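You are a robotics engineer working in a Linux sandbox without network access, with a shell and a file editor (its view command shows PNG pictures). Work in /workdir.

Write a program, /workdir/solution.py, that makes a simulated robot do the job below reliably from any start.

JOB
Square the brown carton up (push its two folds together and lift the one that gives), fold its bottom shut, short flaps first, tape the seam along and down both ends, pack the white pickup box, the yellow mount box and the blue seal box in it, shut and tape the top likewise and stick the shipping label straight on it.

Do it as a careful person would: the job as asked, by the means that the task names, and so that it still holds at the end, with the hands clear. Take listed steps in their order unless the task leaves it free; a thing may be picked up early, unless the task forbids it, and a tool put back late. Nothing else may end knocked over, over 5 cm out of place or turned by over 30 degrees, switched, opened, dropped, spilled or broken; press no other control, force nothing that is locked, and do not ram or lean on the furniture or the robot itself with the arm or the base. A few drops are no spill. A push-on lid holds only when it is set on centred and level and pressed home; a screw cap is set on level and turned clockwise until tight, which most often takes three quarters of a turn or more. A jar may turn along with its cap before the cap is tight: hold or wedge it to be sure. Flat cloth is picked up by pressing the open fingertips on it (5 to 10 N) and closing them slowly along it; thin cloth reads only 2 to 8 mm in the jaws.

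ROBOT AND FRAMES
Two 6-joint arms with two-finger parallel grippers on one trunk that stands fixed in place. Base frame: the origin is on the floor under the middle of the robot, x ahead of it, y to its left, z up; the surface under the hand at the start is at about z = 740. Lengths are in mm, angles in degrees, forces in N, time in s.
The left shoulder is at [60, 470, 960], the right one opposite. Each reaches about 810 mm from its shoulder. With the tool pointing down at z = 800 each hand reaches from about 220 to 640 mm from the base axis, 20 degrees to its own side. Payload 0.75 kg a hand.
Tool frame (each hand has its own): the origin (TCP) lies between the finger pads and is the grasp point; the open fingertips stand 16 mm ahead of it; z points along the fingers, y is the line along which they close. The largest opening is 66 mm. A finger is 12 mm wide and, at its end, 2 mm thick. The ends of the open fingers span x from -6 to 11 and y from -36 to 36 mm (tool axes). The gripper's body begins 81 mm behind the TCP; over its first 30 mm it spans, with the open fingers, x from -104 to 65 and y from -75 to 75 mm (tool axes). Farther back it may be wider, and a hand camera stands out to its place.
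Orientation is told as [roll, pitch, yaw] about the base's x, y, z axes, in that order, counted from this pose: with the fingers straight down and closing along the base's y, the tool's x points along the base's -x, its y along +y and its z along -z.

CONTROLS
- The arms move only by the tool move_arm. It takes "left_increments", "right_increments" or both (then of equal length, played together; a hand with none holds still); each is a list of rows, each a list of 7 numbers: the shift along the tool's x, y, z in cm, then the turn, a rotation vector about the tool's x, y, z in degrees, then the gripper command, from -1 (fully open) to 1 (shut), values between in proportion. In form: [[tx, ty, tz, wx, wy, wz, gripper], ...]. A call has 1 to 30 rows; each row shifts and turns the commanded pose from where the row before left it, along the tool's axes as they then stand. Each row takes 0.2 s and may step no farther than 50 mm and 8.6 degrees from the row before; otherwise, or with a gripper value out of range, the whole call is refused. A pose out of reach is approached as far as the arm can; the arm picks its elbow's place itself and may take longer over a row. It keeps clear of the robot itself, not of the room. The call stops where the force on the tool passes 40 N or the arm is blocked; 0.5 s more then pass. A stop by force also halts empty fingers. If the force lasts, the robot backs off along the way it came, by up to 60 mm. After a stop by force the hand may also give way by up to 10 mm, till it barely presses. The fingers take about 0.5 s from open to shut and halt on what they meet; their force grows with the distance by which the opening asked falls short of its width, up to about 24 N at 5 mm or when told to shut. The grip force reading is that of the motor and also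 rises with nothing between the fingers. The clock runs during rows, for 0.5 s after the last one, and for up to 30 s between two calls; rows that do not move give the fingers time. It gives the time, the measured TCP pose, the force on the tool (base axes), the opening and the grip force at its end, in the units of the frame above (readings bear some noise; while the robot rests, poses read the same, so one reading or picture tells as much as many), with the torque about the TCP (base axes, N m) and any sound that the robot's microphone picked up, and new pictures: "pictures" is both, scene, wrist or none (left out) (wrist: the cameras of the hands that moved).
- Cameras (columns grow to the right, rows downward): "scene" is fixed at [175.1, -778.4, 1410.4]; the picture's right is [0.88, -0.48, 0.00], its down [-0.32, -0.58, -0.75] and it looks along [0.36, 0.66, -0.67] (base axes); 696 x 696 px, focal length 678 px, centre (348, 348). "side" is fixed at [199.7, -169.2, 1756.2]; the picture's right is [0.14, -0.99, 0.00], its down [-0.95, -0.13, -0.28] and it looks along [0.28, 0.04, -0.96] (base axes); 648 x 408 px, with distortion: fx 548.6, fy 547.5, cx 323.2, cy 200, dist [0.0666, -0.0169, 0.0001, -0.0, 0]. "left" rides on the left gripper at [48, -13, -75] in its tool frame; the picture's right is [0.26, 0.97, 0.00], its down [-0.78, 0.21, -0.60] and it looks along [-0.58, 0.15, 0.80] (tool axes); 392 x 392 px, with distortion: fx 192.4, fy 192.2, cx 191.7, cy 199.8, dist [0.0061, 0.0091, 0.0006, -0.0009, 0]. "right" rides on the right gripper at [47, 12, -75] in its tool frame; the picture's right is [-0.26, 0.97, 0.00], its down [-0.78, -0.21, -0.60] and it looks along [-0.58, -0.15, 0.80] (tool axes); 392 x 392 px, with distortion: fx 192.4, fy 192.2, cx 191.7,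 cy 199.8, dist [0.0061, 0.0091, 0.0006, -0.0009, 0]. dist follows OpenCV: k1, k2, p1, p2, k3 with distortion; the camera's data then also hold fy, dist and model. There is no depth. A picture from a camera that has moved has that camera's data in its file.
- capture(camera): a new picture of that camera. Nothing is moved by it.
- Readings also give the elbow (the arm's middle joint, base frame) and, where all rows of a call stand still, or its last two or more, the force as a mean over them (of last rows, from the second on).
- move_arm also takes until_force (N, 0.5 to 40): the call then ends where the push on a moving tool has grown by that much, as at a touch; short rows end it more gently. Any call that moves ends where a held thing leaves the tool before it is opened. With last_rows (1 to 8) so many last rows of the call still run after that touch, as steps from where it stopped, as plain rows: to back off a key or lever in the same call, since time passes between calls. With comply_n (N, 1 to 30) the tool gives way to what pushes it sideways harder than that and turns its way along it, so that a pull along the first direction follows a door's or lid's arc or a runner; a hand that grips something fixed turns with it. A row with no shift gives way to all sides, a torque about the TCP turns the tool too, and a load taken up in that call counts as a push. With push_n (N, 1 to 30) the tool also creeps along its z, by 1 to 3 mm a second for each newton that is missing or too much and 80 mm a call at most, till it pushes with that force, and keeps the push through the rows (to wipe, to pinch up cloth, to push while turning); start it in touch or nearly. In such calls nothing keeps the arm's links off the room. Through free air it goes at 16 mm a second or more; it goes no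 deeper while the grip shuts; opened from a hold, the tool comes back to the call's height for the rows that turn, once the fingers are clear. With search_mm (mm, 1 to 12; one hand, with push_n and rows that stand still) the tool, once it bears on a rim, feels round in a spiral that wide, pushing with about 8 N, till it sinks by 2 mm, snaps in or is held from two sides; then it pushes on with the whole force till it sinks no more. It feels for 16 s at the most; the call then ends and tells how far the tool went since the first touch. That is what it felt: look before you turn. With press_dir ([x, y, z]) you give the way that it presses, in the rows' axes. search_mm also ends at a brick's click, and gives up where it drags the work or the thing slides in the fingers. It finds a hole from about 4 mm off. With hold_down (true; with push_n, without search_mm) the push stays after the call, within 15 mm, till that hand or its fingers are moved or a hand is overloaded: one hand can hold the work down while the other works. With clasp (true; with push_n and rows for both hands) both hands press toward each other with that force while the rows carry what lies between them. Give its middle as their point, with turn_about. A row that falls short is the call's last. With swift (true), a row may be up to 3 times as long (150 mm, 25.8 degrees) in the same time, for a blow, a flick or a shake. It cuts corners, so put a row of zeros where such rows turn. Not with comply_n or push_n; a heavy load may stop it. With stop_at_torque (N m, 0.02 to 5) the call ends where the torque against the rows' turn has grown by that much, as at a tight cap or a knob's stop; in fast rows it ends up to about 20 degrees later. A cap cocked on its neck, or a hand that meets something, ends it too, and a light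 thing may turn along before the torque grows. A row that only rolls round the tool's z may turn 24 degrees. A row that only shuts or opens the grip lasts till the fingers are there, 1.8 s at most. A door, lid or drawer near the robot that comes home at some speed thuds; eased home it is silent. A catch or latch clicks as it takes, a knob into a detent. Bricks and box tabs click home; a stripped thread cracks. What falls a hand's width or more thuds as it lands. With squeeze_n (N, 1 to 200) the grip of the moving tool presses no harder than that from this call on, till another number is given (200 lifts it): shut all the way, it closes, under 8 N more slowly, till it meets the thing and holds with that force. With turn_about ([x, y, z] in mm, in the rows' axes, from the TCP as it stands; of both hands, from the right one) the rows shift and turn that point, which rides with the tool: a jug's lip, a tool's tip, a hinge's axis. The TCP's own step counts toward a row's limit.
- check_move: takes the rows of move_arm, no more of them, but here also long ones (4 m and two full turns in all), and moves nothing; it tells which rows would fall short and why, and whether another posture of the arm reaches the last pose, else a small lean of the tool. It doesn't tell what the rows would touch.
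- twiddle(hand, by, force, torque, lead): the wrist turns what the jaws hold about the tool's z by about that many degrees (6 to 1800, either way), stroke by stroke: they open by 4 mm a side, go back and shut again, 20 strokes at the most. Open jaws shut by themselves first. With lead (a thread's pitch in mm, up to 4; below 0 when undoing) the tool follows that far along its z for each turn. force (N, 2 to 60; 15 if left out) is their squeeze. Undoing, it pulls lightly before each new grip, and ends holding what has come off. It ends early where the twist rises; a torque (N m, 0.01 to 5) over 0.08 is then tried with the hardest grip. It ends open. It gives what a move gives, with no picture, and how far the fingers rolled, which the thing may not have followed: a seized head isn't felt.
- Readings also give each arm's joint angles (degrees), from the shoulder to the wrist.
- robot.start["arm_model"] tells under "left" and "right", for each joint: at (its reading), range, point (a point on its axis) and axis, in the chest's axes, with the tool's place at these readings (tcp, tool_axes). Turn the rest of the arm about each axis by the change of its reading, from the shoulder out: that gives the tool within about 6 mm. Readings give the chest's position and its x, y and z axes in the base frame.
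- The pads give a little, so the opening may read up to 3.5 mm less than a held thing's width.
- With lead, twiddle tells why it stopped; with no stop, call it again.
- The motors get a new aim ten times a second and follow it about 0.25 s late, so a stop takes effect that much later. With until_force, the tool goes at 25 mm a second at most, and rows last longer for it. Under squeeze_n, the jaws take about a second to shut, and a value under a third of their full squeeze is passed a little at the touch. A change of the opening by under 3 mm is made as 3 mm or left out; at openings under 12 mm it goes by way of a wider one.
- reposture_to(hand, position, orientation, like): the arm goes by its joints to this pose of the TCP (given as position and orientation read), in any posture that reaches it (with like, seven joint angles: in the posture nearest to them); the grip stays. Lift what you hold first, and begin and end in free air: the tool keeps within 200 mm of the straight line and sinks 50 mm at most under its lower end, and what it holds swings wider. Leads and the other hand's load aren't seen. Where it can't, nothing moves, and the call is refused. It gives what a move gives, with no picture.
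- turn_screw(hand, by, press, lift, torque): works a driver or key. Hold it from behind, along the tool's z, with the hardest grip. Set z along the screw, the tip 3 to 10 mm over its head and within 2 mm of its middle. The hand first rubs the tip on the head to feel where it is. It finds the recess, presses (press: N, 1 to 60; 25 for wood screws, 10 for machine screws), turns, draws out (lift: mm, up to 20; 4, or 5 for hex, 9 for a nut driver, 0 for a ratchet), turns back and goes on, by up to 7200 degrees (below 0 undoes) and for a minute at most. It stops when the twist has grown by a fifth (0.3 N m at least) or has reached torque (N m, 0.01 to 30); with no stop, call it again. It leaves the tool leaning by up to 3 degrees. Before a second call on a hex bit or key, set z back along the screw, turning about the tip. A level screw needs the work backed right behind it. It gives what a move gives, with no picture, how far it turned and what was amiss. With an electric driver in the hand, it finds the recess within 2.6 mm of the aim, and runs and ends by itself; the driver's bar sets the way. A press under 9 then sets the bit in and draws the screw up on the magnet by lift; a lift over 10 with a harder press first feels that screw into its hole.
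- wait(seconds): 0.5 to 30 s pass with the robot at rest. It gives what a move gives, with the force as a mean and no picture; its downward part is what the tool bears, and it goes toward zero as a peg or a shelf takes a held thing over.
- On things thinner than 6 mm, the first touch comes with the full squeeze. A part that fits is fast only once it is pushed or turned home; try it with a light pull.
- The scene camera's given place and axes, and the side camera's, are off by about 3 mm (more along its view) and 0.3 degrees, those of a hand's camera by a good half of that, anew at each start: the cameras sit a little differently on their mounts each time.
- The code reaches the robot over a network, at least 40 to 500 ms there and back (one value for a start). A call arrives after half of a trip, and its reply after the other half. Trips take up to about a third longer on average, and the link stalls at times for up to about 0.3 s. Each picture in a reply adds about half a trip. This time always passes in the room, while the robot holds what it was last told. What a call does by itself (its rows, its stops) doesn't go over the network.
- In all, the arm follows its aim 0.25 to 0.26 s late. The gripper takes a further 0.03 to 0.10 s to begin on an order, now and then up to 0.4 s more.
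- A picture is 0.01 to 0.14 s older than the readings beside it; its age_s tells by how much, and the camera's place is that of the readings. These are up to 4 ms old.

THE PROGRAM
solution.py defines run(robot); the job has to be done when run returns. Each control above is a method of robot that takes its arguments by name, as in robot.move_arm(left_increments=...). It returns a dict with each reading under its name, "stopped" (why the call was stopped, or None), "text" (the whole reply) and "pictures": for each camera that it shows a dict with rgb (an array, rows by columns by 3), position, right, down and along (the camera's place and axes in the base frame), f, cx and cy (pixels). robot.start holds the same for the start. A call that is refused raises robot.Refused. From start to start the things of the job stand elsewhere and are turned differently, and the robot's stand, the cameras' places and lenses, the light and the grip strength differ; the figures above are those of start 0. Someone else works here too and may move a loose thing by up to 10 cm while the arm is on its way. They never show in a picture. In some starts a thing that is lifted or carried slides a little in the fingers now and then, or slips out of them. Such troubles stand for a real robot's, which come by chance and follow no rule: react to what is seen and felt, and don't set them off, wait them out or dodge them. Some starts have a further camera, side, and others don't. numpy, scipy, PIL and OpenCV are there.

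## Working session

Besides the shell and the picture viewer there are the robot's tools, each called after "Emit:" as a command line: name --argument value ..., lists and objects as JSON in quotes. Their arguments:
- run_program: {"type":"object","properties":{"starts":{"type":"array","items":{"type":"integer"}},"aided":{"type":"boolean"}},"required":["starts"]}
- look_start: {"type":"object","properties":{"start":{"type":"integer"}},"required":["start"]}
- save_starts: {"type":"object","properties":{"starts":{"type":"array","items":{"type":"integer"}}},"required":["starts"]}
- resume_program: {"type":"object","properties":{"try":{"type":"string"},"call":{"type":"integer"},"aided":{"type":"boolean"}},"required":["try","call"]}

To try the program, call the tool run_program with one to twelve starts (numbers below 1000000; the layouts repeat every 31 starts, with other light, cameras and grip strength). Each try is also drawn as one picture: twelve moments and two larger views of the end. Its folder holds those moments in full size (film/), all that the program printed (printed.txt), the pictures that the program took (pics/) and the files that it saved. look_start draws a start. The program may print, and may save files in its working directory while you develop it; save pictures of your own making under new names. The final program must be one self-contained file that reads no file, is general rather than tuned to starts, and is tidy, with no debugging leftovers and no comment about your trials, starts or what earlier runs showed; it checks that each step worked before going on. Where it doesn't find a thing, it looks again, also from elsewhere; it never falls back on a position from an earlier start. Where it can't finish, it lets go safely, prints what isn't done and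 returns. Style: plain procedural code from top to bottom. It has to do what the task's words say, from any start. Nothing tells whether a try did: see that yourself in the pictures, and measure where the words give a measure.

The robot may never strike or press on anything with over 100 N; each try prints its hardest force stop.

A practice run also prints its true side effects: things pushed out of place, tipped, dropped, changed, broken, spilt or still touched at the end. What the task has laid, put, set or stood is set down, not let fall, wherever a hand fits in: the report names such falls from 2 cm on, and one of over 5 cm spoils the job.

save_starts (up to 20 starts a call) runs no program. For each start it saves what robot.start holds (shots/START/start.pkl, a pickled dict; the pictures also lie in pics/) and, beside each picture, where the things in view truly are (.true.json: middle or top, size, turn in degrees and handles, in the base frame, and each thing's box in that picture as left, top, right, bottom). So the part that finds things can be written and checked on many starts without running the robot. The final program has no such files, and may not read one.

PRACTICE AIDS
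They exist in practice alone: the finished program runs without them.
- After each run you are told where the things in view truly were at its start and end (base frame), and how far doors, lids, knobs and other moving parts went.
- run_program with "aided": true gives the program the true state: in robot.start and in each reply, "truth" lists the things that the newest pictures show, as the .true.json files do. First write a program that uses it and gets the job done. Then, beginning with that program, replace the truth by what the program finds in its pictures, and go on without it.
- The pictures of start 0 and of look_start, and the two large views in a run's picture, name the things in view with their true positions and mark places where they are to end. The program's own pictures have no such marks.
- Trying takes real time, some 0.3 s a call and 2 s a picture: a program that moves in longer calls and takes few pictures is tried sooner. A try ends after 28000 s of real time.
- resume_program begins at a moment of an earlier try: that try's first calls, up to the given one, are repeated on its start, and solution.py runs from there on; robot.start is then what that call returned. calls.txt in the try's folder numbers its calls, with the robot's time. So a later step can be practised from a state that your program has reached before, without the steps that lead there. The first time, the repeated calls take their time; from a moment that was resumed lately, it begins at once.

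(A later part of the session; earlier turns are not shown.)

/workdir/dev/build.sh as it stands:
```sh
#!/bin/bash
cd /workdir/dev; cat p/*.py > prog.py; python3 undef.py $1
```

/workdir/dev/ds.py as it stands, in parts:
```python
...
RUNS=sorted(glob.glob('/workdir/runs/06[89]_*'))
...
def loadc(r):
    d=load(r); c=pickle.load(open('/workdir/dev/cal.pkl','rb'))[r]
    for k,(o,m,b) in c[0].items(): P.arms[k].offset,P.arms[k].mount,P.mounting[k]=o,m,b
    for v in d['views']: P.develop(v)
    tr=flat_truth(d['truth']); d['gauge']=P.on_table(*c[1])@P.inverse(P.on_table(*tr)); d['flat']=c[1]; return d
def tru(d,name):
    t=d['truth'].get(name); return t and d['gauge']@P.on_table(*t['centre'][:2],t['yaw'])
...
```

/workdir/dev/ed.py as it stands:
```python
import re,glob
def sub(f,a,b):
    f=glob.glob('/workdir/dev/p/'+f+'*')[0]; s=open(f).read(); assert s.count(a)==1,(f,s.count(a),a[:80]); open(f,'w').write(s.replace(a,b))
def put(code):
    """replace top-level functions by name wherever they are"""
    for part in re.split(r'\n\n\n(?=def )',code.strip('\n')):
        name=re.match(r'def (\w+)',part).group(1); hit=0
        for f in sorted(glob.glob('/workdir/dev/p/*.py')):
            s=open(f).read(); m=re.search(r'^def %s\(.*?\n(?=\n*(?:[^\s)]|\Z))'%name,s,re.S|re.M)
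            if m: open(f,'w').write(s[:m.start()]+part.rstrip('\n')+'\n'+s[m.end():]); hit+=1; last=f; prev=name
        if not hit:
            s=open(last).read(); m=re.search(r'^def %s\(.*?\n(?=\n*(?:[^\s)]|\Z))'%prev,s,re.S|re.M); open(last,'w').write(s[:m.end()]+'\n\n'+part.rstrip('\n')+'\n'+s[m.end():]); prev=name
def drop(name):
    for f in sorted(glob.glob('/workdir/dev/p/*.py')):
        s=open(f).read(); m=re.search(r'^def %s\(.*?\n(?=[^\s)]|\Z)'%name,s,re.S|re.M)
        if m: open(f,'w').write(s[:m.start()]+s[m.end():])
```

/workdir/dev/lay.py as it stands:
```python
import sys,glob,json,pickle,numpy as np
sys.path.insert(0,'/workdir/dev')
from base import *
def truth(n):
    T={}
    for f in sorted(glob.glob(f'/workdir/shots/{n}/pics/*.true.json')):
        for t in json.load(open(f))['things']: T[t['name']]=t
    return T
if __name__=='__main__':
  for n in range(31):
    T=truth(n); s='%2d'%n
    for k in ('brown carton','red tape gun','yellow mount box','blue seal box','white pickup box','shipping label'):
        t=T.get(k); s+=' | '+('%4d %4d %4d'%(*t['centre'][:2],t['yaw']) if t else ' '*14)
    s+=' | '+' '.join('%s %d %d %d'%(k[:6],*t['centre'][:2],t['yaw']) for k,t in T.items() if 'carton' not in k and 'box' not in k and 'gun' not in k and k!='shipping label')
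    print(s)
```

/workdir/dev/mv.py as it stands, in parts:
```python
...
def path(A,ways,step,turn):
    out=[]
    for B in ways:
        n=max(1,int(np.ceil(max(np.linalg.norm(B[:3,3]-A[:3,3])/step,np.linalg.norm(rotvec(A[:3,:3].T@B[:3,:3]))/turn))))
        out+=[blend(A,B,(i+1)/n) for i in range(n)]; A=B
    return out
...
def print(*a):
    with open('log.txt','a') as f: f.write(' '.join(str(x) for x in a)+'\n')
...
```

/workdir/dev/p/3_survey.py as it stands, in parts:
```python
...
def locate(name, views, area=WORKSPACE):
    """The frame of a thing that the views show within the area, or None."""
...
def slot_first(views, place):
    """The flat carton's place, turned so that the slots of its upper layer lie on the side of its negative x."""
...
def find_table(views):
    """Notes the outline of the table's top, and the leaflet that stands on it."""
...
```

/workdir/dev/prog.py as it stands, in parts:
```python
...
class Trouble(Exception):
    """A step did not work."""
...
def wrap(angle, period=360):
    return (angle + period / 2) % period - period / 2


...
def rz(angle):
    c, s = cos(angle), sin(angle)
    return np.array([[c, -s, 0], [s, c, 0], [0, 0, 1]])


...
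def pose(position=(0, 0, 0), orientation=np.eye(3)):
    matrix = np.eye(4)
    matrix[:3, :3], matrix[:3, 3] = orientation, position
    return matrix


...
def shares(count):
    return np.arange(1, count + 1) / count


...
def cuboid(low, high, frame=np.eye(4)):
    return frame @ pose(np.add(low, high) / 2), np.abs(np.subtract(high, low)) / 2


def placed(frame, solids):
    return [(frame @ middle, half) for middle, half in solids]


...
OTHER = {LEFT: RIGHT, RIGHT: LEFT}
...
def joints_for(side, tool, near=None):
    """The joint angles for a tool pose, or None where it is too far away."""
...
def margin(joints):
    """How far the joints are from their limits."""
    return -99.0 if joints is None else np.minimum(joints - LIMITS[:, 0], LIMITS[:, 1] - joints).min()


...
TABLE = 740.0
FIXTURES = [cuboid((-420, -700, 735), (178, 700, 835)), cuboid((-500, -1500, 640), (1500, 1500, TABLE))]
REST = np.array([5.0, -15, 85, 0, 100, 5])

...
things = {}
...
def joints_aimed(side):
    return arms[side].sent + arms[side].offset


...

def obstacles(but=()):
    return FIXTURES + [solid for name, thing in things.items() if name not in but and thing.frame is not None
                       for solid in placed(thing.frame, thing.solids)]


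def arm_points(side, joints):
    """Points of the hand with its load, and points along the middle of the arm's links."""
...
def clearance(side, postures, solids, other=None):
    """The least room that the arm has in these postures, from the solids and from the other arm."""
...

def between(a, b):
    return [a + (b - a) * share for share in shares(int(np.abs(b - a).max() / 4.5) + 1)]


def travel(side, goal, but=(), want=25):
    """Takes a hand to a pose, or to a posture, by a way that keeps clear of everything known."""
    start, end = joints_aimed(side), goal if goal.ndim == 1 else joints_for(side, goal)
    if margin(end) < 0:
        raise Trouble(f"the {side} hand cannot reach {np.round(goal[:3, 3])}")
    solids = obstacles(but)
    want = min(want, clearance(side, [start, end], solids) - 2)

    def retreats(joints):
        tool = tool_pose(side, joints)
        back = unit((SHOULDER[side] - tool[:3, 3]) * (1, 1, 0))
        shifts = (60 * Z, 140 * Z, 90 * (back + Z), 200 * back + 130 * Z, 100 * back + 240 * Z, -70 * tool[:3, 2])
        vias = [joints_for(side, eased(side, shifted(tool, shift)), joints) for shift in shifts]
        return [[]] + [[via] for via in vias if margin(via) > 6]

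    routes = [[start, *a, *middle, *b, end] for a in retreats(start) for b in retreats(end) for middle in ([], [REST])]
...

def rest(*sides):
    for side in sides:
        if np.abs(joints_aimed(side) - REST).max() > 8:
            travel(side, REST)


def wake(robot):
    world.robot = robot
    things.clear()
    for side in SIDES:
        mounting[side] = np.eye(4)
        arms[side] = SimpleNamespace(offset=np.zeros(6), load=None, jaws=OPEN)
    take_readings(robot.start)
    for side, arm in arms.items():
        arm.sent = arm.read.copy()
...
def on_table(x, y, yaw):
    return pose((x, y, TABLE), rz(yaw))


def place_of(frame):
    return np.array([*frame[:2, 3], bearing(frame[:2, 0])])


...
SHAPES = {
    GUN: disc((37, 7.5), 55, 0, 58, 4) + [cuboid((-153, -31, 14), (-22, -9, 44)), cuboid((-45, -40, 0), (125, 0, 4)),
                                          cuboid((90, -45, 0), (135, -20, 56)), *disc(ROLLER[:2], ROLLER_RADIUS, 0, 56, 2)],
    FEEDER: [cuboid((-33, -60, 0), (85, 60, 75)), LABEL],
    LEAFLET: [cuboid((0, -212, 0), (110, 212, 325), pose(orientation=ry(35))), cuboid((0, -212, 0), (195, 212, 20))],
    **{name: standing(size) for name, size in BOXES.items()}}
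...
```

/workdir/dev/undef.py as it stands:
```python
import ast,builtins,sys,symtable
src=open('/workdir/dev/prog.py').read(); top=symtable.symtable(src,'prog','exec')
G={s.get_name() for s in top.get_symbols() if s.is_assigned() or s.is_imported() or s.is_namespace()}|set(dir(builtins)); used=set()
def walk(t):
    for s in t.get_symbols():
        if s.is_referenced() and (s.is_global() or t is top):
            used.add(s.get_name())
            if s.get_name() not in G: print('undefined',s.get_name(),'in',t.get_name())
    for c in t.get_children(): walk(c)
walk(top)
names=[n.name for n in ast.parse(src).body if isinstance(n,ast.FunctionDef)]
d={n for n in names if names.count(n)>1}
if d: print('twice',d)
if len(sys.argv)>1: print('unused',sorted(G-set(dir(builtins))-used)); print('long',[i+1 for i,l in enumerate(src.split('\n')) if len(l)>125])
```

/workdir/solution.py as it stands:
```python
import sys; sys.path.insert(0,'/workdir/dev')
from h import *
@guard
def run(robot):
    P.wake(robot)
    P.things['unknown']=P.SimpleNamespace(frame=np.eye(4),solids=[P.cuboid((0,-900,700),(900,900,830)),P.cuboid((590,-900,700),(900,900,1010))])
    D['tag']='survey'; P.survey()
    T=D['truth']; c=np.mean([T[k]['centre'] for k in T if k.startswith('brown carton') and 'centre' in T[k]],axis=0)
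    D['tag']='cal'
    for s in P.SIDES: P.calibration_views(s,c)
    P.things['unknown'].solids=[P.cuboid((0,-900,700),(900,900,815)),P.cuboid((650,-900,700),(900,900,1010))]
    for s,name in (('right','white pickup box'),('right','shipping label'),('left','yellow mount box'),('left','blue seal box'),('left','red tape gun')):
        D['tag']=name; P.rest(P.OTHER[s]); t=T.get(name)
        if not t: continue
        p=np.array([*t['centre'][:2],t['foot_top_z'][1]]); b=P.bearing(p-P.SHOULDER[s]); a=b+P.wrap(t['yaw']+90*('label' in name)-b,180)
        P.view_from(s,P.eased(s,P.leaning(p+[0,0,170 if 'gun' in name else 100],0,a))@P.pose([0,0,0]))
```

```bash
cd /workdir; for n in 045 046 047 048 050 059 060 062 065 066 067; do echo "#### $n"; tail -n +3 runs/${n}_*/solution.py; done; cat dev/tp.py dev/gun.py
```

```text
#### 045
S['resume']='039'
@guard
def run(robot):
    K=carton_truth() if 'dry' not in os.getcwd() else pose([374,1.4,866.3],rz(-91.5)@rx(-90)); F=face(K)
    P=lambda a,rho=0,yi=24,N=0,o=66,**k:{s:loaded(s,F@straddle(a,rho,yi,o,tilt=48,s=SG[s],sy=1,**k),[0,0,-N],at=(15,SG[s]*40,-20)) for s in SIDES}
    seq=lambda W,**k:move(**{s:[w[s] for w in W] for s in SIDES},**k)
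    def look(t): show(t); K=carton_truth(); carton(); return K
    move(**{s:shifted(S['cmd',s],[-10,0,25]) for s in SIDES})
    jmove(**{s:shifted(T,[0,0,50]) for s,T in P(0,0,-34,off=25).items()},gl=-1,gr=-1); goto(**P(0,0,-34,off=15,r=58)); show('near')
    seq([P(a,0,-34,r=58) for a in range(0,21,10)],step=12); look('short')
    seq([P(a,0,-34,r=55) for a in range(30,111,10)],step=12); look('short')
    seq([P(a,0,-34,r=55) for a in (90,60,40)]+[{s:shifted(T,[0,0,50]) for s,T in P(40,0,-34).items()}]); K=look('up')
    if 'dry' not in os.getcwd(): F=face(K)
    seq([{s:shifted(T,[0,0,50]) for s,T in P(40).items()}]); goto(**P(35))
    seq([P(a) for a in range(40,111,10)],step=12); look('again')
    for w in ((15,24,12),(30,24,12),(45,22,12),(60,20,12),(72,18,12),(85,16,12)):
        seq([P(110,*w)],step=10); look(w)
    move(**{s:[T,T@pose([0,0,-25]),T@pose([0,0,-75])] for s,T in P(100,80,20).items()},step=15); look('out')
#### 046
S['resume']='045'
@guard
def run(robot):
    K=carton_truth() if 'dry' not in os.getcwd() else pose([381,4.4,866.3],rz(-87)@rx(-90)); F=face(K)
    P=lambda a,rho=0,yi=24,N=0,o=66,**k:{s:loaded(s,F@straddle(a,rho,yi,o,tilt=48,s=SG[s],sy=1,**k),[0,0,-N],at=(15,SG[s]*40,-20)) for s in SIDES}
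    seq=lambda W,**k:move(**{s:[w[s] for w in W] for s in SIDES},**k)
    def look(t): show(t); K=carton_truth(); carton(); print([(S['qc',s]-S['q',s]) for s in SIDES]); return K
    for w in ((15,26,10),(30,26,10),(45,22,10),(60,20,10),(70,18,10),(78,15,10)):
        seq([P(110,*w)],step=10,turn=2.5,ok=True); look(w)
    move(**{s:[T,T@pose([0,0,-25]),T@pose([0,0,-75])] for s,T in P(100,75,20).items()},step=15); look('out')
#### 047
S['resume']='046'
@guard
def run(robot):
    K=carton_truth() if not DRY else pose([365,4.9,866.3],rz(-90)@rx(-90)); G=seam(K)
    move(**{s:shifted(S['cmd',s],[0,-SG[s]*60,60]) for s in SIDES}); jmove(right=tool('right',(330,-330,1050)))
    P=lambda G,z=0:G@place((0,76.7,55+z),(0,-.1,-1),(0,-1,0),at=PAD)
    jmove(left=P(G,70),gl=0); goto(left=P(G,35)); move(left=P(G),step=12); move(gl=1,hold=3,squeeze_n=10)
    H=pose([385,-5,G[2,3]],rz(45))
    move(left=[P(blend(G,H,t),6) for t in np.linspace(0,1,10)]+[P(H,-2)],turn=4,step=12); move(gl=0,hold=2,squeeze_n=200); move(left=P(H,70)); K=look('turned'); G=seam(K) if not DRY else H
    def W(a,off=0,N=0):
        l=long_point(1,0,a,55,off); r=long_point(-1,30,max(a,20),55,off)
        return {'left':loaded('left',G@tip('left',l,40,-90,0),[0,0,-N]),'right':loaded('right',fork(G,r[0]+27,r[1]-19,r[2]),[0,0,-N])}
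    jmove(**{s:shifted(T,[0,0,60]) for s,T in W(0,25).items()},gl=1,gr=-1); goto(**W(0,15)); look('near')
    seq([W(a) for a in range(0,46,15)],step=10,turn=3); look('half')
    seq([W(a,0,a/15) for a in range(45,91,15)],step=10,turn=3); look('down')
    move(left=loaded('left',G@tip('left',(-5,28,4),40,-90,0),[0,0,-9]),right=[fork(G,57,-39,14),fork(G,57,0,14)],step=8); look('over')
    move(right=loaded('right',fork(G,57,0,3.5),[0,0,-12]),step=8); move(left=G@tip('left',(-5,70,80),40,-90,0)); look('held')
    Gn=pose(np.array([549.,230,769])+BIAS,rz(-78)); T=Gn@pose([-52,-20,-7.],np.diag([1.,-1,-1]))
    move(left=shifted(S['cmd','left'],[0,80,40]),gl=-1); jmove(left=shifted(T,[0,0,200])); goto(left=shifted(T,[0,0,50])); goto(left=T,step=12)
    move(gl=1,hold=3); move(left=shifted(T,[0,0,60]),step=10); move(left=shifted(T,[-80,40,330]),step=20); look('gun')
    S['gun']=pose([0,0,0],ry(-38)@np.diag([1.,-1,-1]))@pose([52,20,0])
    move(left=joint_ways('left',held(apply(G,(-165,40,70)),45,5)),step=20,turn=5); look('ready')
    if not DRY: gun_in_tool()
#### 048
S['resume']='046'
@guard
def run(robot):
    K=carton_truth() if not DRY else pose([365,4.9,866.3],rz(-90)@rx(-90)); G=seam(K)
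    move(**{s:shifted(S['cmd',s],[0,-SG[s]*60,60]) for s in SIDES}); jmove(right=tool('right',(330,-330,1050)))
    P=lambda G,z=0:G@place((-35,76.7,55+z),(-.1,-.1,-1),(0,-1,0),at=PAD)
    jmove(left=P(G,55),gl=0); goto(left=P(G,35)); move(left=P(G),step=12); move(gl=1,hold=3,squeeze_n=15)
    H=pose([385,-5,G[2,3]],rz(45))
    move(left=[P(blend(G,H,t),6) for t in np.linspace(0,1,10)]+[P(H,-4)],turn=4,step=12); K=look('turned'); G=seam(K) if not DRY else H
    def R(a,off=0,N=0):
        r=long_point(-1,25,a,55,off); return loaded('right',fork(G,r[0]+27,r[1]-19,r[2]),G[:3,:3]@[0,N*np.cos(np.radians(a)),-N*np.sin(np.radians(a))])
    jmove(right=shifted(R(25,25),[0,0,40]),gr=-1); goto(right=R(25,15)); look('near')
    move(right=[R(a,0,(a-25)/5) for a in range(25,56,10)],step=10,turn=3); look('half')
    move(right=[R(a,0,6) for a in (65,75,85)]+[R(90,0,13)],step=10,turn=3); look('down')
    move(gl=0,hold=2,squeeze_n=200); move(left=P(G,50))
    def L(a,off=0,N=0): return loaded('left',G@tip('left',long_point(1,-25,a,50,off),52,-90,0),G[:3,:3]@[0,-N*np.cos(np.radians(a)),-N*np.sin(np.radians(a))])
    move(left=shifted(L(0,25),[0,0,50]),gl=1); goto(left=L(0,12)); look('near')
    move(left=[L(a,0,1+a/15) for a in range(0,46,15)],step=10,turn=3); look('half')
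    move(left=[L(a,0,5) for a in (60,75)]+[L(90,0,12)],step=10,turn=3); K=look('down'); G=seam(K) if not DRY else H
    move(right=[fork(G,55,-39,8),fork(G,55,0,8)],step=8); look('over')
    move(right=loaded('right',fork(G,55,0,3.5),[0,0,-14]),step=8)
    move(left=G@tip('left',(-25,90,60),52,-90,0)); look('held')
    Gn=pose(np.array([549.,230,769])+BIAS,rz(-78)); T=Gn@pose([-52,-20,-7.],np.diag([1.,-1,-1]))
    move(left=shifted(S['cmd','left'],[0,80,40]),gl=-1); jmove(left=shifted(T,[0,0,200])); goto(left=shifted(T,[0,0,50])); goto(left=T,step=12)
    move(gl=1,hold=3); move(left=shifted(T,[0,0,60]),step=10)
    S['gun']=pose([0,0,0],ry(-38)@np.diag([1.,-1,-1]))@pose([52,20,0]); S['solids']=[solid(G[:3,3]-[0,0,88],(228,158,184),G[:3,:3]),PLATFORM]
    move(left=shifted(T,[-60,60,330]),step=20); look('gun')
#### 050
S['resume']='048'
@guard
def run(robot):
    H=pose([386,-8.5,916.8],rz(45)); K=carton_truth() if not DRY else None; G=seam(K) if not DRY else H
    def R(Ny,Nz):
        r=long_point(-1,25,90,55); return loaded('right',fork(G,r[0]+27,r[1]-19,r[2]),G[:3,:3]@[0,Ny,-Nz])
    def L(a,off=0,N=0,r=64): return loaded('left',G@tip('left',long_point(1,-15,a,r,off),52,-90,0),G[:3,:3]@[0,-N*np.cos(np.radians(a)),-N*np.sin(np.radians(a))])
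    move(right=R(0,17)); goto(left=L(0,8))
    for a in (15,30,45,60):
        move(left=L(a,0,6),right=R(6*np.cos(np.radians(a)),17),step=7,turn=3); look('a%d'%a)
    move(left=[L(75,0,6,58),L(90,0,12,52)],right=R(0,13),step=8,turn=3); K=look('down'); G=seam(K) if not DRY else H
    move(right=[fork(G,55,-39,8),fork(G,55,0,8)],step=8); look('over')
    move(right=loaded('right',fork(G,55,0,3.5),[0,0,-14]),step=8)
    move(left=G@tip('left',(-25,90,60),52,-90,0)); look('held')
    Gn=pose(np.array([549.,230,769])+BIAS,rz(-78)); T=Gn@pose([-52,-20,-7.],np.diag([1.,-1,-1]))
    move(left=shifted(S['cmd','left'],[0,80,40]),gl=-1); jmove(left=shifted(T,[0,0,200])); goto(left=shifted(T,[0,0,50])); goto(left=T,step=12)
    move(gl=1,hold=3); move(left=shifted(T,[0,0,60]),step=10)
    move(left=shifted(T,[-60,60,330]),step=20); look('gun')
    if not DRY: gun_in_tool()
#### 059
S['resume']='050'
@guard
def run(robot):
    G=seam(carton_truth()) if not DRY else pose([380,-2,916.8],rz(45))
    def gun():
        if not DRY: gun_in_tool()
    Gn=pose(np.array([549.,230,769])+BIAS,rz(-78)); T=Gn@inv(GRIP)
    move(left=shifted(S['cmd','left'],[0,80,40]),gl=-1); travel('left',shifted(T,[0,0,90]),[box_of(G)]); goto(left=shifted(T,[0,0,40])); goto(left=T,step=12)
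    move(gl=1,hold=3); move(left=shifted(T,[0,0,60]),step=10); S['gun']=GRIP
    move(left=shifted(T,[-60,0,300]),step=20); gun(); snap('left')
    tape(G)
    travel('left',shifted(T,[0,0,110]),[box_of(G)]); goto(left=shifted(T,[0,0,60])); move(left=T,step=8); show('down'); gun(); move(gl=-1,hold=3); move(left=shifted(T,[0,0,120])); look('end')
#### 060
S['resume']='059'
@guard
def run(robot):
    G=seam(carton_truth()) if not DRY else pose([379,-12,916.8],rz(45))
    C=G@pose([0,0,-50.5]); N=9
    def lk(t):
        if not DRY: look(t)
    k=90-np.degrees(np.arctan2(C[1,0],C[0,0]))
    W=clasp(C,45,30,skew=k)
    for s in SIDES: travel(s,shifted(W[s],[0,0,80]),[box_of(G)])
    goto(**W); goto(**clasp(C,45,10,skew=k)); move(**clasp(C,45,0,skew=k),step=6); move(**clasp(C,45,0,3,skew=k),step=6); lk('touch')
    C1=pose([390,0,866],rz(90)); seq([clasp(blend(C,C1,t),45,0,3,skew=k*(1-t)) for t in np.linspace(0,1,10)[1:]],step=10); lk('az90')
    move(**clasp(C1,45,0,N),step=6); lk('clasp')
    C2=pose([390,0,930],rz(90)); move(**clasp(C2,45,0,N),step=10); lk('lift')
    for a in range(0,180,45):
        seq([clasp(C2@pose([0,0,0],rx(b)),45-b/2,0,N) for b in np.linspace(a,a+45,9)[1:]],step=15,turn=8); lk('roll %d'%(a+45))
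    C3=C2@pose([0,0,0],rx(180)); C3[2,3]=820; move(**clasp(C3,-45,0,N),step=15); lk('low')
    C3[2,3]=794; move(**clasp(C3,-45,0,N),step=6); lk('down')
    move(**clasp(C3,-45,0),step=6); move(**clasp(C3,-45,30),step=8); move(**{s:shifted(T,[0,0,120]) for s,T in clasp(C3,-45,60).items()}); lk('end')
#### 062
S['resume']='060'
@guard
def run(robot):
    def lk(t):
        if not DRY: K=carton_truth(); print(t,*[f"{apply(inv(K),tipat(s))} F={S['F',s]}" for s in SIDES],'t=%.1f'%S['clock'])
    C=pose([372,-1,866],rz(90)); N=11; up=-12
    move(**clasp(C,45,15),step=8); goto(**clasp(C,0,10,up=up)); move(**clasp(C,0,0,up=up),step=4); move(**clasp(C,0,0,N,up=up),step=5); lk('clasp')
    C2=pose([390,0,930],rz(90)); move(**clasp(C2,0,0,N,up=up),step=10); lk('lift')
    for a in range(0,180,45):
        seq([clasp(C2@pose([0,0,0],rx(b)),-50*max(0,b-90)/90,0,N,up=up) for b in np.linspace(a,a+45,9)[1:]],step=15,turn=8); lk('roll %d'%(a+45))
    C3=C2@pose([0,0,0],rx(180)); C3[2,3]=820; move(**clasp(C3,-50,0,N,up=up),step=15); lk('low')
    C3[2,3]=790; move(**clasp(C3,-50,0,N,up=up),step=6); lk('down')
    move(**clasp(C3,-50,0,up=up),step=6); move(**clasp(C3,-50,30,up=up),step=8); move(**{s:shifted(T,[0,0,120]) for s,T in clasp(C3,-50,60).items()}); lk('end')
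#### 065
S['resume']='060'
@guard
def run(robot):
    C=pose([372,-1,866],rz(90)); G=pose([372,-1,920.3],rz(91.5))
    move(**clasp(C,45,25),step=10); move(**{s:shifted(T,[0,0,100]) for s,T in clasp(C,45,60).items()})
    L=pose(np.array([568,-398,815.])+BIAS,rz(-5)); sol=[box_of(G),solid((594,-400,777),(120,118,75),rz(-95))]
    def lk(t):
        if not DRY: snap('scene'); l=S['truth'].get('shipping label'); print(t,apply(inv(G),tipat('right',PAD)),apply(inv(G),tipat('left')),'F',S['F','left'],'label',(apply(inv(G),np.array(l['centre'])+BIAS),l['yaw'],l['tilt'],l['foot_top_z']) if l else None,LOG[-1]['r'].get('heard'),LOG[-1]['r']['stopped'])
    def P(x,z,t=35,F=G): return F@place((x,0,z),(np.cos(np.radians(t)),0,-np.sin(np.radians(t))),(0,0,1),at=PAD)
    def Q(x,z,N=0): T=G@tip('left',(x,0,z),12,180,0); return loaded('left',T,[0,0,-N]) if N else T
    travel('right',P(-90,15,30,L),sol,gr=0); goto(right=P(-75,12,30,L)); goto(right=P(-49,0,30,L),step=8); move(gr=1,hold=3)
    move(right=[P(-55,12,30,L),P(-75,35,30,L)],step=6); move(right=P(-140,220,35,L),step=20)
    jmove(right=P(-60,115)); goto(right=P(-19,90),step=15); lk('above')
    for x,z in ((-19,70),(-30,52),(-42,30),(-49,8)): goto(right=P(x,z),step=6); lk('lay')
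    travel('left',Q(40,50),sol,gl=-.3); goto(left=Q(40,12)); move(left=Q(40,0,6),step=5); lk('press')
    move(gr=.75,hold=2); lk('open'); move(right=P(-62,10),step=4); lk('back'); move(right=P(-85,18),step=6); lk('back2'); move(right=P(-170,100),step=20); lk('away')
    move(left=Q(40,25)); lk('free')
    for x in (0,-25,-48): goto(left=Q(x,15)); move(left=Q(x,0,6),step=5); move(left=Q(x,20)); lk('dab')
    move(left=Q(60,100)); lk('end'); snap('left')
#### 066
@guard
def run(robot):
    F,yaw=flat_frame(); C=F@pose([185,0,7])
    def lk(t):
        if not DRY: F,yaw=flat_frame(); print(t,apply(F,[185,0,0]),'%.1f'%yaw,*[f"{tipat(s)} F={S['F',s]}" for s in SIDES],LOG[-1]['r']['stopped'])
    def P(s,C,u,v,z=0,N=0,tilt=0):
        T=C@tip(s,(u,v,z),tilt,90-SG[s]*-60,0,at=(3.5,0,16)); return loaded(s,T,[0,0,-N]) if N else T
    travel('right',P('right',C,0,0,60),[],gr=-1); goto(right=P('right',C,0,0,15)); move(right=P('right',C,0,0,0,6),step=5); lk('press')
    C1=shifted(C,[50,0,0]); move(right=P('right',C1,0,0,0,6),step=8); lk('drag +x50')
    C2=C1@pose([0,0,0],rz(-12)); move(right=P('right',C2,0,0,0,6),step=8,turn=3); lk('turn -12')
    move(right=P('right',C2,0,0,30)); F,yaw=flat_frame(); C=F@pose([185,0,7])
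    def B(C,z=0,N=0): return {s:P(s,C,SG[s]*125,-60,z,N,10) for s in SIDES}
    W=B(C,50); move(right=W['right']); travel('left',W['left'],[],gl=-1); goto(**B(C,15)); move(**B(C,0,5),step=5); lk('press2')
    C1=C@pose([0,0,0],rz(15)); seq([B(blend(C,C1,t),0,5) for t in np.linspace(0,1,7)[1:]],step=10); lk('turn +15')
    C2=shifted(C1,[-30,20,0]); move(**B(C2,0,5),step=8); lk('shift -30,20'); move(**B(C2,40)); lk('end')
#### 067
S['resume']='062'
@guard
def run(robot):
    def frame():
        if DRY: return pose([413,5,844.5],rz(88))
        K=carton_truth(); carton(); return seam(K)
    move(**{s:shifted(S['cmd',s],[0,-SG[s]*50,50]) for s in SIDES}); G=frame()
    def spl(a,off=0,N=0):
        W={}
        for s,sy in (('left',-1),('right',1)):
            t=np.radians(a); n=np.array([0,sy*np.cos(t),-np.sin(t)]); p=np.array([0,sy*75,0])+58*np.array([0,sy*np.sin(t),np.cos(t)])-(3+off)*n
            T=G@place(p,[SG[s]*np.sin(np.radians(37)),sy*.1,-np.cos(np.radians(37))],[0,-SG[s],0]); W[s]=loaded(s,T,N*G[:3,:3]@n) if N else T
        return W
    W=spl(0,18)
    for s in SIDES: travel(s,shifted(W[s],[0,0,60]),[box_of(G,75)],**{'g'+s[0]:1})
    goto(**W,step=15); move(**spl(0),step=6); frame()
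    seq([spl(a,0,min(7,a/2)) for a in (8,16,24,32,40)],step=8); show('splayed'); frame()
    seq([spl(20),spl(0,12)],step=10); move(**{s:shifted(T,[0,0,70]) for s,T in spl(0,12).items()}); G=frame()
    for s in SIDES: travel(s,tool(s,(330,-SG[s]*300,1000)),[box_of(G,75)],**{'g'+s[0]:-1})
    sol=[box_of(G,75)]
    for s,name,c,yaw,size,x,sy,fwd,grip in (('right','white pickup box',(309,-508),-71,(110,40,34),-44,1,0,12),('left','yellow mount box',(366,218),34,(85,46,40),-50,-1,8,8),('left','blue seal box',(297,326),-35,(56,56,30),55,0,8,5)):
        g='g'+s[0]; e=-np.sign(x); best=None
        R=axes([-e*np.sin(np.radians(fwd)),sy*np.sin(np.radians(15)),-1],[0,e,0])
        hold=pose([grip,0,16-13+size[2]/2],np.eye(3))
        low=max(apply(pose([0,0,0],R),(np.array(size)*(np.array([[i,j,k] for i in(-.5,.5) for j in(-.5,.5) for k in(-.5,.5)]))))[:,2])
        T=G@pose([x,sy*29,-104.5+7+low+5],R)@inv(hold)
        FS=[(inv(G@pose([0,y*75,0],rx(-y*20))@pose([0,y*1.75,37.5])),np.array([107,1.75,37.5])) for y in (1,-1)]+[(inv(G@pose([x_*111.75,0,-14])),np.array([1.75,75,86])) for x_ in (1,-1)]+[(inv(G@pose([0,y*76.75,-50])),np.array([110,1.75,50])) for y in (1,-1)]
        print(name,'gap',[round(clear(shifted(T,[0,0,h]),size[1]+10,FS)) for h in (0,20,40,60,90)],ik(s,T),apply(inv(G)@T,[0,0,16]))
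        P=min((pose(np.array([*c,740+size[2]/2])+BIAS,rz(yaw+k)@DOWN)@inv(hold) for k in (0,180)),key=lambda P:abs(ik(s,P)[5]))
        travel(s,shifted(P,[0,0,70]),sol,**{g:-1}); goto(**{s:shifted(P,[0,0,28])}); goto(**{s:P},step=8); move(**{g:1},hold=3,squeeze_n=10); show('got')
        move(**{s:shifted(P,[0,0,60])},step=15); move(**{s:shifted(P,[0,0,230])})
        up=eased(s,shifted(T,[0,0,195])); jmove(**{s:up}); goto(**{s:eased(s,shifted(T,[0,0,90]))},step=20); snap('scene'); goto(**{s:shifted(T,[0,0,30])},step=10); move(**{s:T},step=8); show('in'); frame()
        if not DRY: print(name,S['truth'].get(name))
        move(**{g:1-(S['open',s]+10)/33 if not DRY else 0},hold=2); move(**{s:shifted(T,[0,0,25])},step=8); move(**{s:[eased(s,shifted(T,[0,0,90])),up]},step=20); G=frame()
        if not DRY: snap(s); b=S['truth'].get(name); print(name,b and (apply(inv(G),np.array(b['centre'])+BIAS),b['yaw'],b['tilt']))
        travel(s,tool(s,(330,-SG[s]*300,1000)),sol,**{g:-1})
from kt import *
GRIP=pose([0,0,0],ry(-40)@np.diag([1.,-1,-1]))@pose([48,20,5])
def true_roller(G):
    keep=S['gun']; gun_in_tool(False); p=apply(inv(G),roller()); S['gun']=keep; return p
def tape(G):
    az=np.degrees(np.arctan2(G[1,0],G[0,0])); lag=np.array([0,0,16.]); heard=[]
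    def H(p,lean,F): return loaded('left',held(apply(G,np.array(p,float)+lag),az,lean),G[:3,:3]@np.array(F,float),at=apply(S['gun'],ROLLER))
    def roll(p,lean,F=(0,0,0),free=(1,1,1),until=None,tag='',step=10,tries=4):
        for k in range(tries):
            r=move(left=H(p,lean,F),step=step,turn=4); at=np.array(p,float) if DRY else apply(inv(G),roller()); heard.append(r.get('heard',''))
            lag[:]+=.8*np.clip(p-at,-15,15)*free
            if not DRY: print(tag,at,'true',true_roller(G),'pv %.1f'%S['pv'],'lag',lag,'t=%.1f'%S['clock'],heard[-1])
            if DRY or until is None or until(at): return at
        print('NOT REACHED',tag); raise Halt()
    S['gun']=pose([0,0,0],ry(7))@GRIP
    travel('left',H((-50,185,-30),0,(0,0,0)),[box_of(G)])
    roll((-50,175,-45),0,until=lambda p:abs(p[2]+45)<5,tag='aside')
    roll((-50,107,-45),0,until=lambda p:p[1]<109,tag='reset',step=6); snap('left')
    roll((-110,125,-45),0,tag='back'); roll((-160,115,-40),0,tag='round'); snap('left')
    roll((-160,0,-30),0,tag='over',step=15)
    roll((-140,0,-52),0,until=lambda p:abs(p[1])<3 and abs(p[2]+52)<5,tag='beside',step=15,tries=5)
    x0=roll((-125.5,0,-52),0,(5,0,0),(0,1,1),tag='touch')[0]
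    roll((x0,0,-30),0,(5,0,0),(0,1,1),tag='wall')
    roll((x0,0,-8),0,(5,0,0),(0,1,1),until=lambda p:p[2]>-14,tag='wall')
    roll((x0,0,16),0,(1.5,0,0),(0,1,1),until=lambda p:p[2]>12 or p[0]>x0+12,tag='edge',step=6)
    roll((x0+24,0,18),0,(0,0,0),(1,1,0),until=lambda p:p[0]>x0+18,tag='onto',step=6); lag[2]=8
    z0=roll((x0+30,0,15.5),0,(1,0,-12),(1,1,0),until=lambda p:p[0]>x0+22,tag='press')[2]
    move(right=shifted(S['cmd','right'],[0,0,50])); move(right=shifted(S['cmd','right'],G[:3,:3]@[-90,-110,30]))
    for x,lean in ((90,20),(150,40),(205,55)): roll((x0+x,0,z0),lean,(2,0,-12),(.5,.5,0),tag='top')
    move(right=fork(G,-50,-10,50,20,40)); goto(right=fork(G,-50,-10,20,20,40)); move(right=loaded('right',fork(G,-50,-10,3.5,20,40),[0,0,-18]),step=8)
    x1=x0+251
    roll((x1-18,0,z0),65,(2,0,-8),(1,1,0),until=lambda p:p[0]>x1-26,tag='top')
    roll((x1+3,0,z0-8),65,(1,0,0),(1,1,1),until=lambda p:p[0]>x1-3 and p[2]<z0-4,tag='edge',step=6); lag[0]=0
    roll((x1,0,z0-25),65,(-2,0,0),(0,1,1),until=lambda p:p[2]<z0-18,tag='down',step=6)
    roll((x1,0,z0-45),65,(-5,0,0),(0,1,1),tag='wall')
    roll((x1,0,z0-67),65,(-5,0,0),(0,1,1),until=lambda p:p[2]<z0-62,tag='wall'); snap('scene')
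    roll((x1,0,z0-67),35,(-5,0,0),(0,1,1),tag='cut'); snap('scene')
    roll((x1+35,0,z0-67),35,tag='off'); roll((x1+60,0,z0+30),35,tag='up',step=20)
    move(right=shifted(S['cmd','right'],[0,0,70]))
from mv import *
ROLLER=np.array([141.5,-50.5,0.])
def gun_in_tool(say=True):
    snap('scene'); t=S['truth']['red tape gun']; I=inv(S['T','left'])
    c=apply(I,np.array(t['centre'])+BIAS); h=apply(I,np.array(t['handles'][0])+BIAS); d=c-h
    a=np.degrees(np.arctan2(d[2],d[0])); b=np.degrees(np.arctan2(-d[1],np.hypot(d[0],d[2])))-np.degrees(np.arctan2(18,93))
    S['pv']=a
    if say: print('gun pitch %.1f inplane %.1f'%(a,b),'handle',h)
    R=ry(-a)@np.diag([1.,-1,-1])@rz(b)
    S['gun']=pose(h-R@[-93,-18,0],R); return S['gun']
def gun_pose(p,az,lean):
    """gun frame with roller centre at p, travelling toward az, handle leading by lean"""
    R=rz(az)@np.column_stack([[0,0,-1.],[-1.,0,0],[0,1.,0]])@rz(lean)
    return pose(np.array(p,float)-R@ROLLER,R)
def held(p,az,lean): return gun_pose(p,az,lean)@inv(S['gun'])
def roller(): return apply(S['T','left']@S['gun'],ROLLER)
class Run:
    """rolls the gun over the carton with the roller's lag fed back"""
    def __init__(s,G,dry): s.G=G; s.az=np.degrees(np.arctan2(G[1,0],G[0,0])); s.lag=np.array([0,0,14.]); s.dry=dry
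    def H(s,p,lean,F=(0,0,0)): return loaded('left',held(apply(s.G,np.array(p,float)+s.lag),s.az,lean),s.G[:3,:3]@np.array(F,float),at=apply(S['gun'],ROLLER))
    def at(s): return apply(inv(s.G),roller())
    def go(s,ways,free=(1,1,1),tag='',gain=.8,**k):
        r=move(left=[s.H(*w) for w in ways],**{'step':8,'turn':4,**k})
        if s.dry: return
        if tag: gun_in_tool(False)
        e=np.array(ways[-1][0],float)-s.at(); s.lag+=gain*e*np.array(free)
        Gn=inv(s.G)@S['T','left']@S['gun']; lean=np.degrees(np.arctan2(-Gn[0,0],-Gn[2,0])); cant=np.degrees(np.arcsin(Gn[2,2])); yaw=np.degrees(np.arctan2(-Gn[0,2],Gn[1,2]))
        print(tag,'roller',s.at(),'lean %.0f cant %.0f yaw %.0f'%(lean,cant,yaw),'lag',s.lag,'F',s.G[:3,:3].T@S['F','left'],'t=%.1f'%S['clock'],'pv %.1f'%S['pv'],'q5 %.0f'%S['q','left'][4],r.get('heard',''))
```

```bash
cd /workdir; cat dev/t_cal.py dev/t_find.py; ls runs | tail -12; ls runs/069_start0* | head -20; python3 - <<'E'
import sys; sys.path.insert(0,'/workdir/dev')
import lay
T=lay.truth(3)
for k,v in T.items(): print(k, {a:b for a,b in v.items() if a in('centre','top','yaw','size')})
E
```

```text
from ds import *
out={}
for r in RUNS:
    d=load(r); t=time.time(); V=[P.develop(v) for v in d['views'] if v.tag in('survey','cal')]; tr=flat_truth(d['truth'])
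    p,m=P.spot_flat_carton(V[:8]); t1=time.time(); q,s=P.calibrate(V,p)
    print(r[-7:],'coarse',p-tr,'%.2f'%m,'fine',q-tr,'%.2f'%s,P.arms['left'].offset,P.arms['right'].offset,'%.1f %.1f'%(t1-t,time.time()-t1))
    out[r]=({k:(a.offset,a.mount,P.mounting[k]) for k,a in P.arms.items()},q)
pickle.dump(out,open('/workdir/dev/cal.pkl','wb'))
from ds import *
N={P.FEEDER:'shipping label',P.GUN:'red tape gun','white box':'white pickup box','yellow box':'yellow mount box','blue box':'blue seal box'}
L={}
P.note=lambda n,*a:L.__setitem__(n,a)
for r in RUNS:
    d=loadc(r); V=[v for v in d['views'] if v.tag in('survey','cal')]; t=time.time()
    pl=P.slot_first(V,d['flat']); assert abs(P.slot_first(V,d['flat']+[0,0,-180])[2]-pl[2])<1e-6; P.things[P.CARTON]=P.SimpleNamespace(frame=P.on_table(*pl),solids=P.FLAT_SHAPE); P.find_table(V)
    lf=tru(d,'leaflet'); s=r[-7:]+' yaw %d edge %d leaf %s %.2f'%(pl[2],400-P.inside_table((400,-100)),L['leaflet'][0]-(P.place_of(lf@P.pose([0,-96,0],P.rz(90))) if lf is not None else 0),L['leaflet'][1]); h='      hover'
    def res(n):
        p,m,su,k=L[n]; e=p-P.place_of(tru(d,N[n])); e[2]=P.wrap(e[2]-90*(n==P.FEEDER),360 if n==P.GUN else 90 if 'blue' in n else 180); return ' | %s %s %.2f %.2f %d'%(n[:2],e.round().astype(int),m,su,k)
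    for n in N:
        F=P.locate(n,V); s+=res(n); P.things[n]=P.SimpleNamespace(frame=F,solids=P.SHAPES[n])
    for n in N:
        c=tru(d,N[n])[:2,3]; P.locate(n,[v for v in d['views'] if v.tag==N[n]],(c-220,c+220)); h+=res(n)
    print(s,'%.1f'%(time.time()-t)); print(h)
066_start10
067_start10
068_start21
068_start9
069_start0
069_start12
069_start15
069_start20
069_start25
069_start30
069_start4
069_start8
calls.txt
data.pkl
film
film.png
log.txt
pics
printed.txt
solution.py
white pickup box {'centre': [340.0, -482.0, 757.0], 'size': [110.0, 40.0, 34.0], 'yaw': 82.0}
brown carton inside {'top': [356.0, -34.0, 818.0], 'size': [208.0, 138.0], 'yaw': -97.0}
yellow mount box {'centre': [386.0, 313.0, 760.0], 'size': [85.0, 46.0, 40.0], 'yaw': -56.0}
blue seal box {'centre': [302.0, 142.0, 755.0], 'size': [56.0, 56.0, 30.0], 'yaw': 148.0}
shipping label {'centre': [460.0, -442.0, 815.0], 'size': [76.0, 114.0, 0.0], 'yaw': -90.0}
brown carton left bottom flap {'centre': [320.0, 6.0, 748.0]}
brown carton left wall {'centre': [404.0, -4.0, 748.0]}
brown carton front bottom flap {'centre': [312.0, -28.0, 742.0]}
brown carton left top flap {'centre': [489.0, -15.0, 748.0]}
brown carton back wall {'centre': [382.0, -188.0, 751.0]}
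brown carton right wall {'centre': [377.0, -223.0, 744.0]}
brown carton back bottom flap {'centre': [293.0, -177.0, 751.0]}
brown carton front top flap {'centre': [488.0, -50.0, 742.0]}
brown carton right bottom flap {'centre': [293.0, -213.0, 744.0]}
brown carton back top flap {'centre': [470.0, -199.0, 751.0]}
brown carton right top flap {'centre': [462.0, -233.0, 744.0]}
```

```bash
cd /workdir/dev; cat > /tmp/e.py <<'E'
import sys; sys.path.insert(0,'/workdir/dev')
from ed import *
sub('1_0','''FIXTURES = [cuboid((-420, -700, 735), (178, 700, 835)), cuboid((-500, -1500, 640), (1500, 1500, TABLE))]
''','''FIXTURES = {"stand": cuboid((-420, -700, 735), (178, 700, 835)), "table": cuboid((-500, -1500, 640), (1500, 1500, TABLE))}
''')
put('''
def obstacles(but=()):
    return [solid for name, solid in FIXTURES.items() if name not in but] + [
        solid for name, thing in things.items() if name not in but and thing.frame is not None
        for solid in placed(thing.frame, thing.solids)]
''')
put('''
def between(a, b):
    return [a + (b - a) * share for share in shares(int(np.abs(b - a).max() / 4.5) + 1)]


def room_for(stages, but=()):
    """The least room that the arms have in the stages, from their joints' limits and from everything known."""
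    solids, least = obstacles(but), 999
    for stage in stages:
        postures = {side: joints_for(side, tool) for side, tool in stage.items()}
        least = min(least, *(4 * (margin(joints) - 3) for joints in postures.values()))
        if least < 0:
            break
        least = min(least, *(clearance(side, [joints], solids, postures.get(OTHER[side], REST))
                             for side, joints in postures.items()))
    return least
''')
sub('1_0','''    want = min(want, clearance(side, [start, end], solids) - 2)
''','''    if clearance(side, [end], solids) < 2:
        raise Trouble(f"the {side} hand has no room where it is to go")
    want = min(want, clearance(side, [start, end], solids) - 2)
''')
put('''
def rest(*sides):
    for side in sides:
        if np.abs(joints_aimed(side) - REST).max() > 8:
            travel(side, REST)


def bring(stage, but=()):
    """Takes both hands to their poses, first the one to which the other is less in the way."""
    for side in sorted(stage, key=lambda side: -clearance(side, [joints_for(side, stage[side], REST)], [])):
        if clearance(side, [joints_for(side, stage[side])], []) < 25:
            rest(OTHER[side])
        travel(side, stage[side], but)
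''')
E
python3 /tmp/e.py; cat > t_find.py <<'E'
from ds import *
N={P.FEEDER:'shipping label',P.GUN:'red tape gun','white box':'white pickup box','yellow box':'yellow mount box','blue box':'blue seal box'}
L={}
P.note=lambda n,*a:L.__setitem__(n,a)
for r in RUNS:
    d=loadc(r); V=[v for v in d['views'] if v.tag in('survey','cal')]; t=time.time()
    pl=P.slot_first(V,d['flat']); P.things[P.CARTON]=P.SimpleNamespace(frame=P.on_table(*pl),solids=P.FLAT_SHAPE); s=r[-7:]
    def res(n):
        p,m,su,k=L[n]; e=p-P.place_of(tru(d,N[n])); e[2]=P.wrap(e[2]-90*(n==P.FEEDER),360 if n==P.GUN else 90 if 'blue' in n else 180); return ' | %s %s %.2f %.2f'%(n[:2],e.round().astype(int),m,su)
    for n in N:
        if n=='white box':
            P.find_table(V); lf=tru(d,'leaflet'); s+=' leaf %s %.2f'%((L['leaflet'][0]-(P.place_of(lf@P.pose([0,-96,0],P.rz(90))) if lf is not None else 0)).round(),L['leaflet'][1])
        P.locate(n,V); s+=res(n); P.things[n]=P.SimpleNamespace(frame=P.on_table(*L[n][0]),solids=P.SHAPES[n])
    print(s)
E
./build.sh; python3 t_find.py
```

```text
start21 | la [-2  0  0] 0.82 0.92 | ta [ 4  0 -1] 0.73 0.47 leaf [ 650. -145.    0.] 0.86 | wh [-2  1  0] 0.75 0.81 | ye [-18 -10 -86] 0.51 0.30 | bl [ 2  1 -1] 0.73 0.49
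_start9 | la [-1 -1  0] 0.78 0.92 | ta [ 5  0 -1] 0.65 0.64 leaf [ 0. -4. -1.] 0.81 | wh [-1  1  0] 0.70 0.91 | ye [ 3  1 -1] 0.43 0.68 | bl [ 2  0 -1] 0.58 0.51
_start0 | la [4 1 1] 0.79 0.95 | ta [-1  2  0] 0.54 0.61 leaf [-10.  -3.   7.] 0.71 | wh [3 0 0] 0.72 0.88 | ye [-3  0  1] 0.51 0.72 | bl [-2  0  1] 0.67 0.69
start12 | la [-1 -1  0] 0.68 0.86 | ta [2 1 0] 0.63 0.70 leaf [1. 1. 1.] 0.85 | wh [-1  1  0] 0.74 0.86 | ye [-4 -7 18] 0.45 0.26 | bl [-1  0  0] 0.50 0.69
start15 | la [1 1 1] 0.84 0.96 | ta [-1  1  0] 0.67 0.47 leaf [ 0.  0. -0.] 0.88 | wh [2 0 0] 0.74 0.84 | ye [-8 -1 12] 0.40 0.34 | bl [-2  0  0] 0.45 0.37
start20 | la [0 0 0] 0.65 0.93 | ta [3 1 0] 0.68 0.59 leaf [ 3.  4. -1.] 0.89 | wh [ 2 -1  0] 0.52 0.48 | ye [0 1 0] 0.54 0.64 | bl [ 1  0 -1] 0.55 0.53
start25 | la [ 2 -1  0] 0.76 0.98 | ta [1 3 0] 0.62 0.71 leaf [ 8. 21. -1.] 0.81 | wh [ 0 -1  0] 0.79 0.63 | ye [-2  3  0] 0.54 0.64 | bl [0 2 0] 0.65 0.52
start30 | la [1 0 0] 0.80 0.90 | ta [1 0 0] 0.61 0.61 leaf [ 740. -195.    0.] 0.83 | wh [1 0 1] 0.69 0.90 | ye [ 0 -1  0] 0.57 0.73 | bl [0 0 1] 0.68 0.68
_start4 | la [-1  2 -1] 0.73 0.75 | ta [3 0 0] 0.72 0.56 leaf [-2. -2.  0.] 0.81 | wh [0 2 0] 0.61 0.91 | ye [ 0  1 -1] 0.56 0.58 | bl [ 1  1 -1] 0.69 0.79
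_start8 | la [3 2 0] 0.55 0.81 | ta [-5  0  7] 0.51 0.67 leaf [0. 0. 2.] 0.69 | wh [3 0 1] 0.61 0.79 | ye [-27   4 -68] 0.37 0.18 | bl [-1  0  1] 0.61 0.80
```

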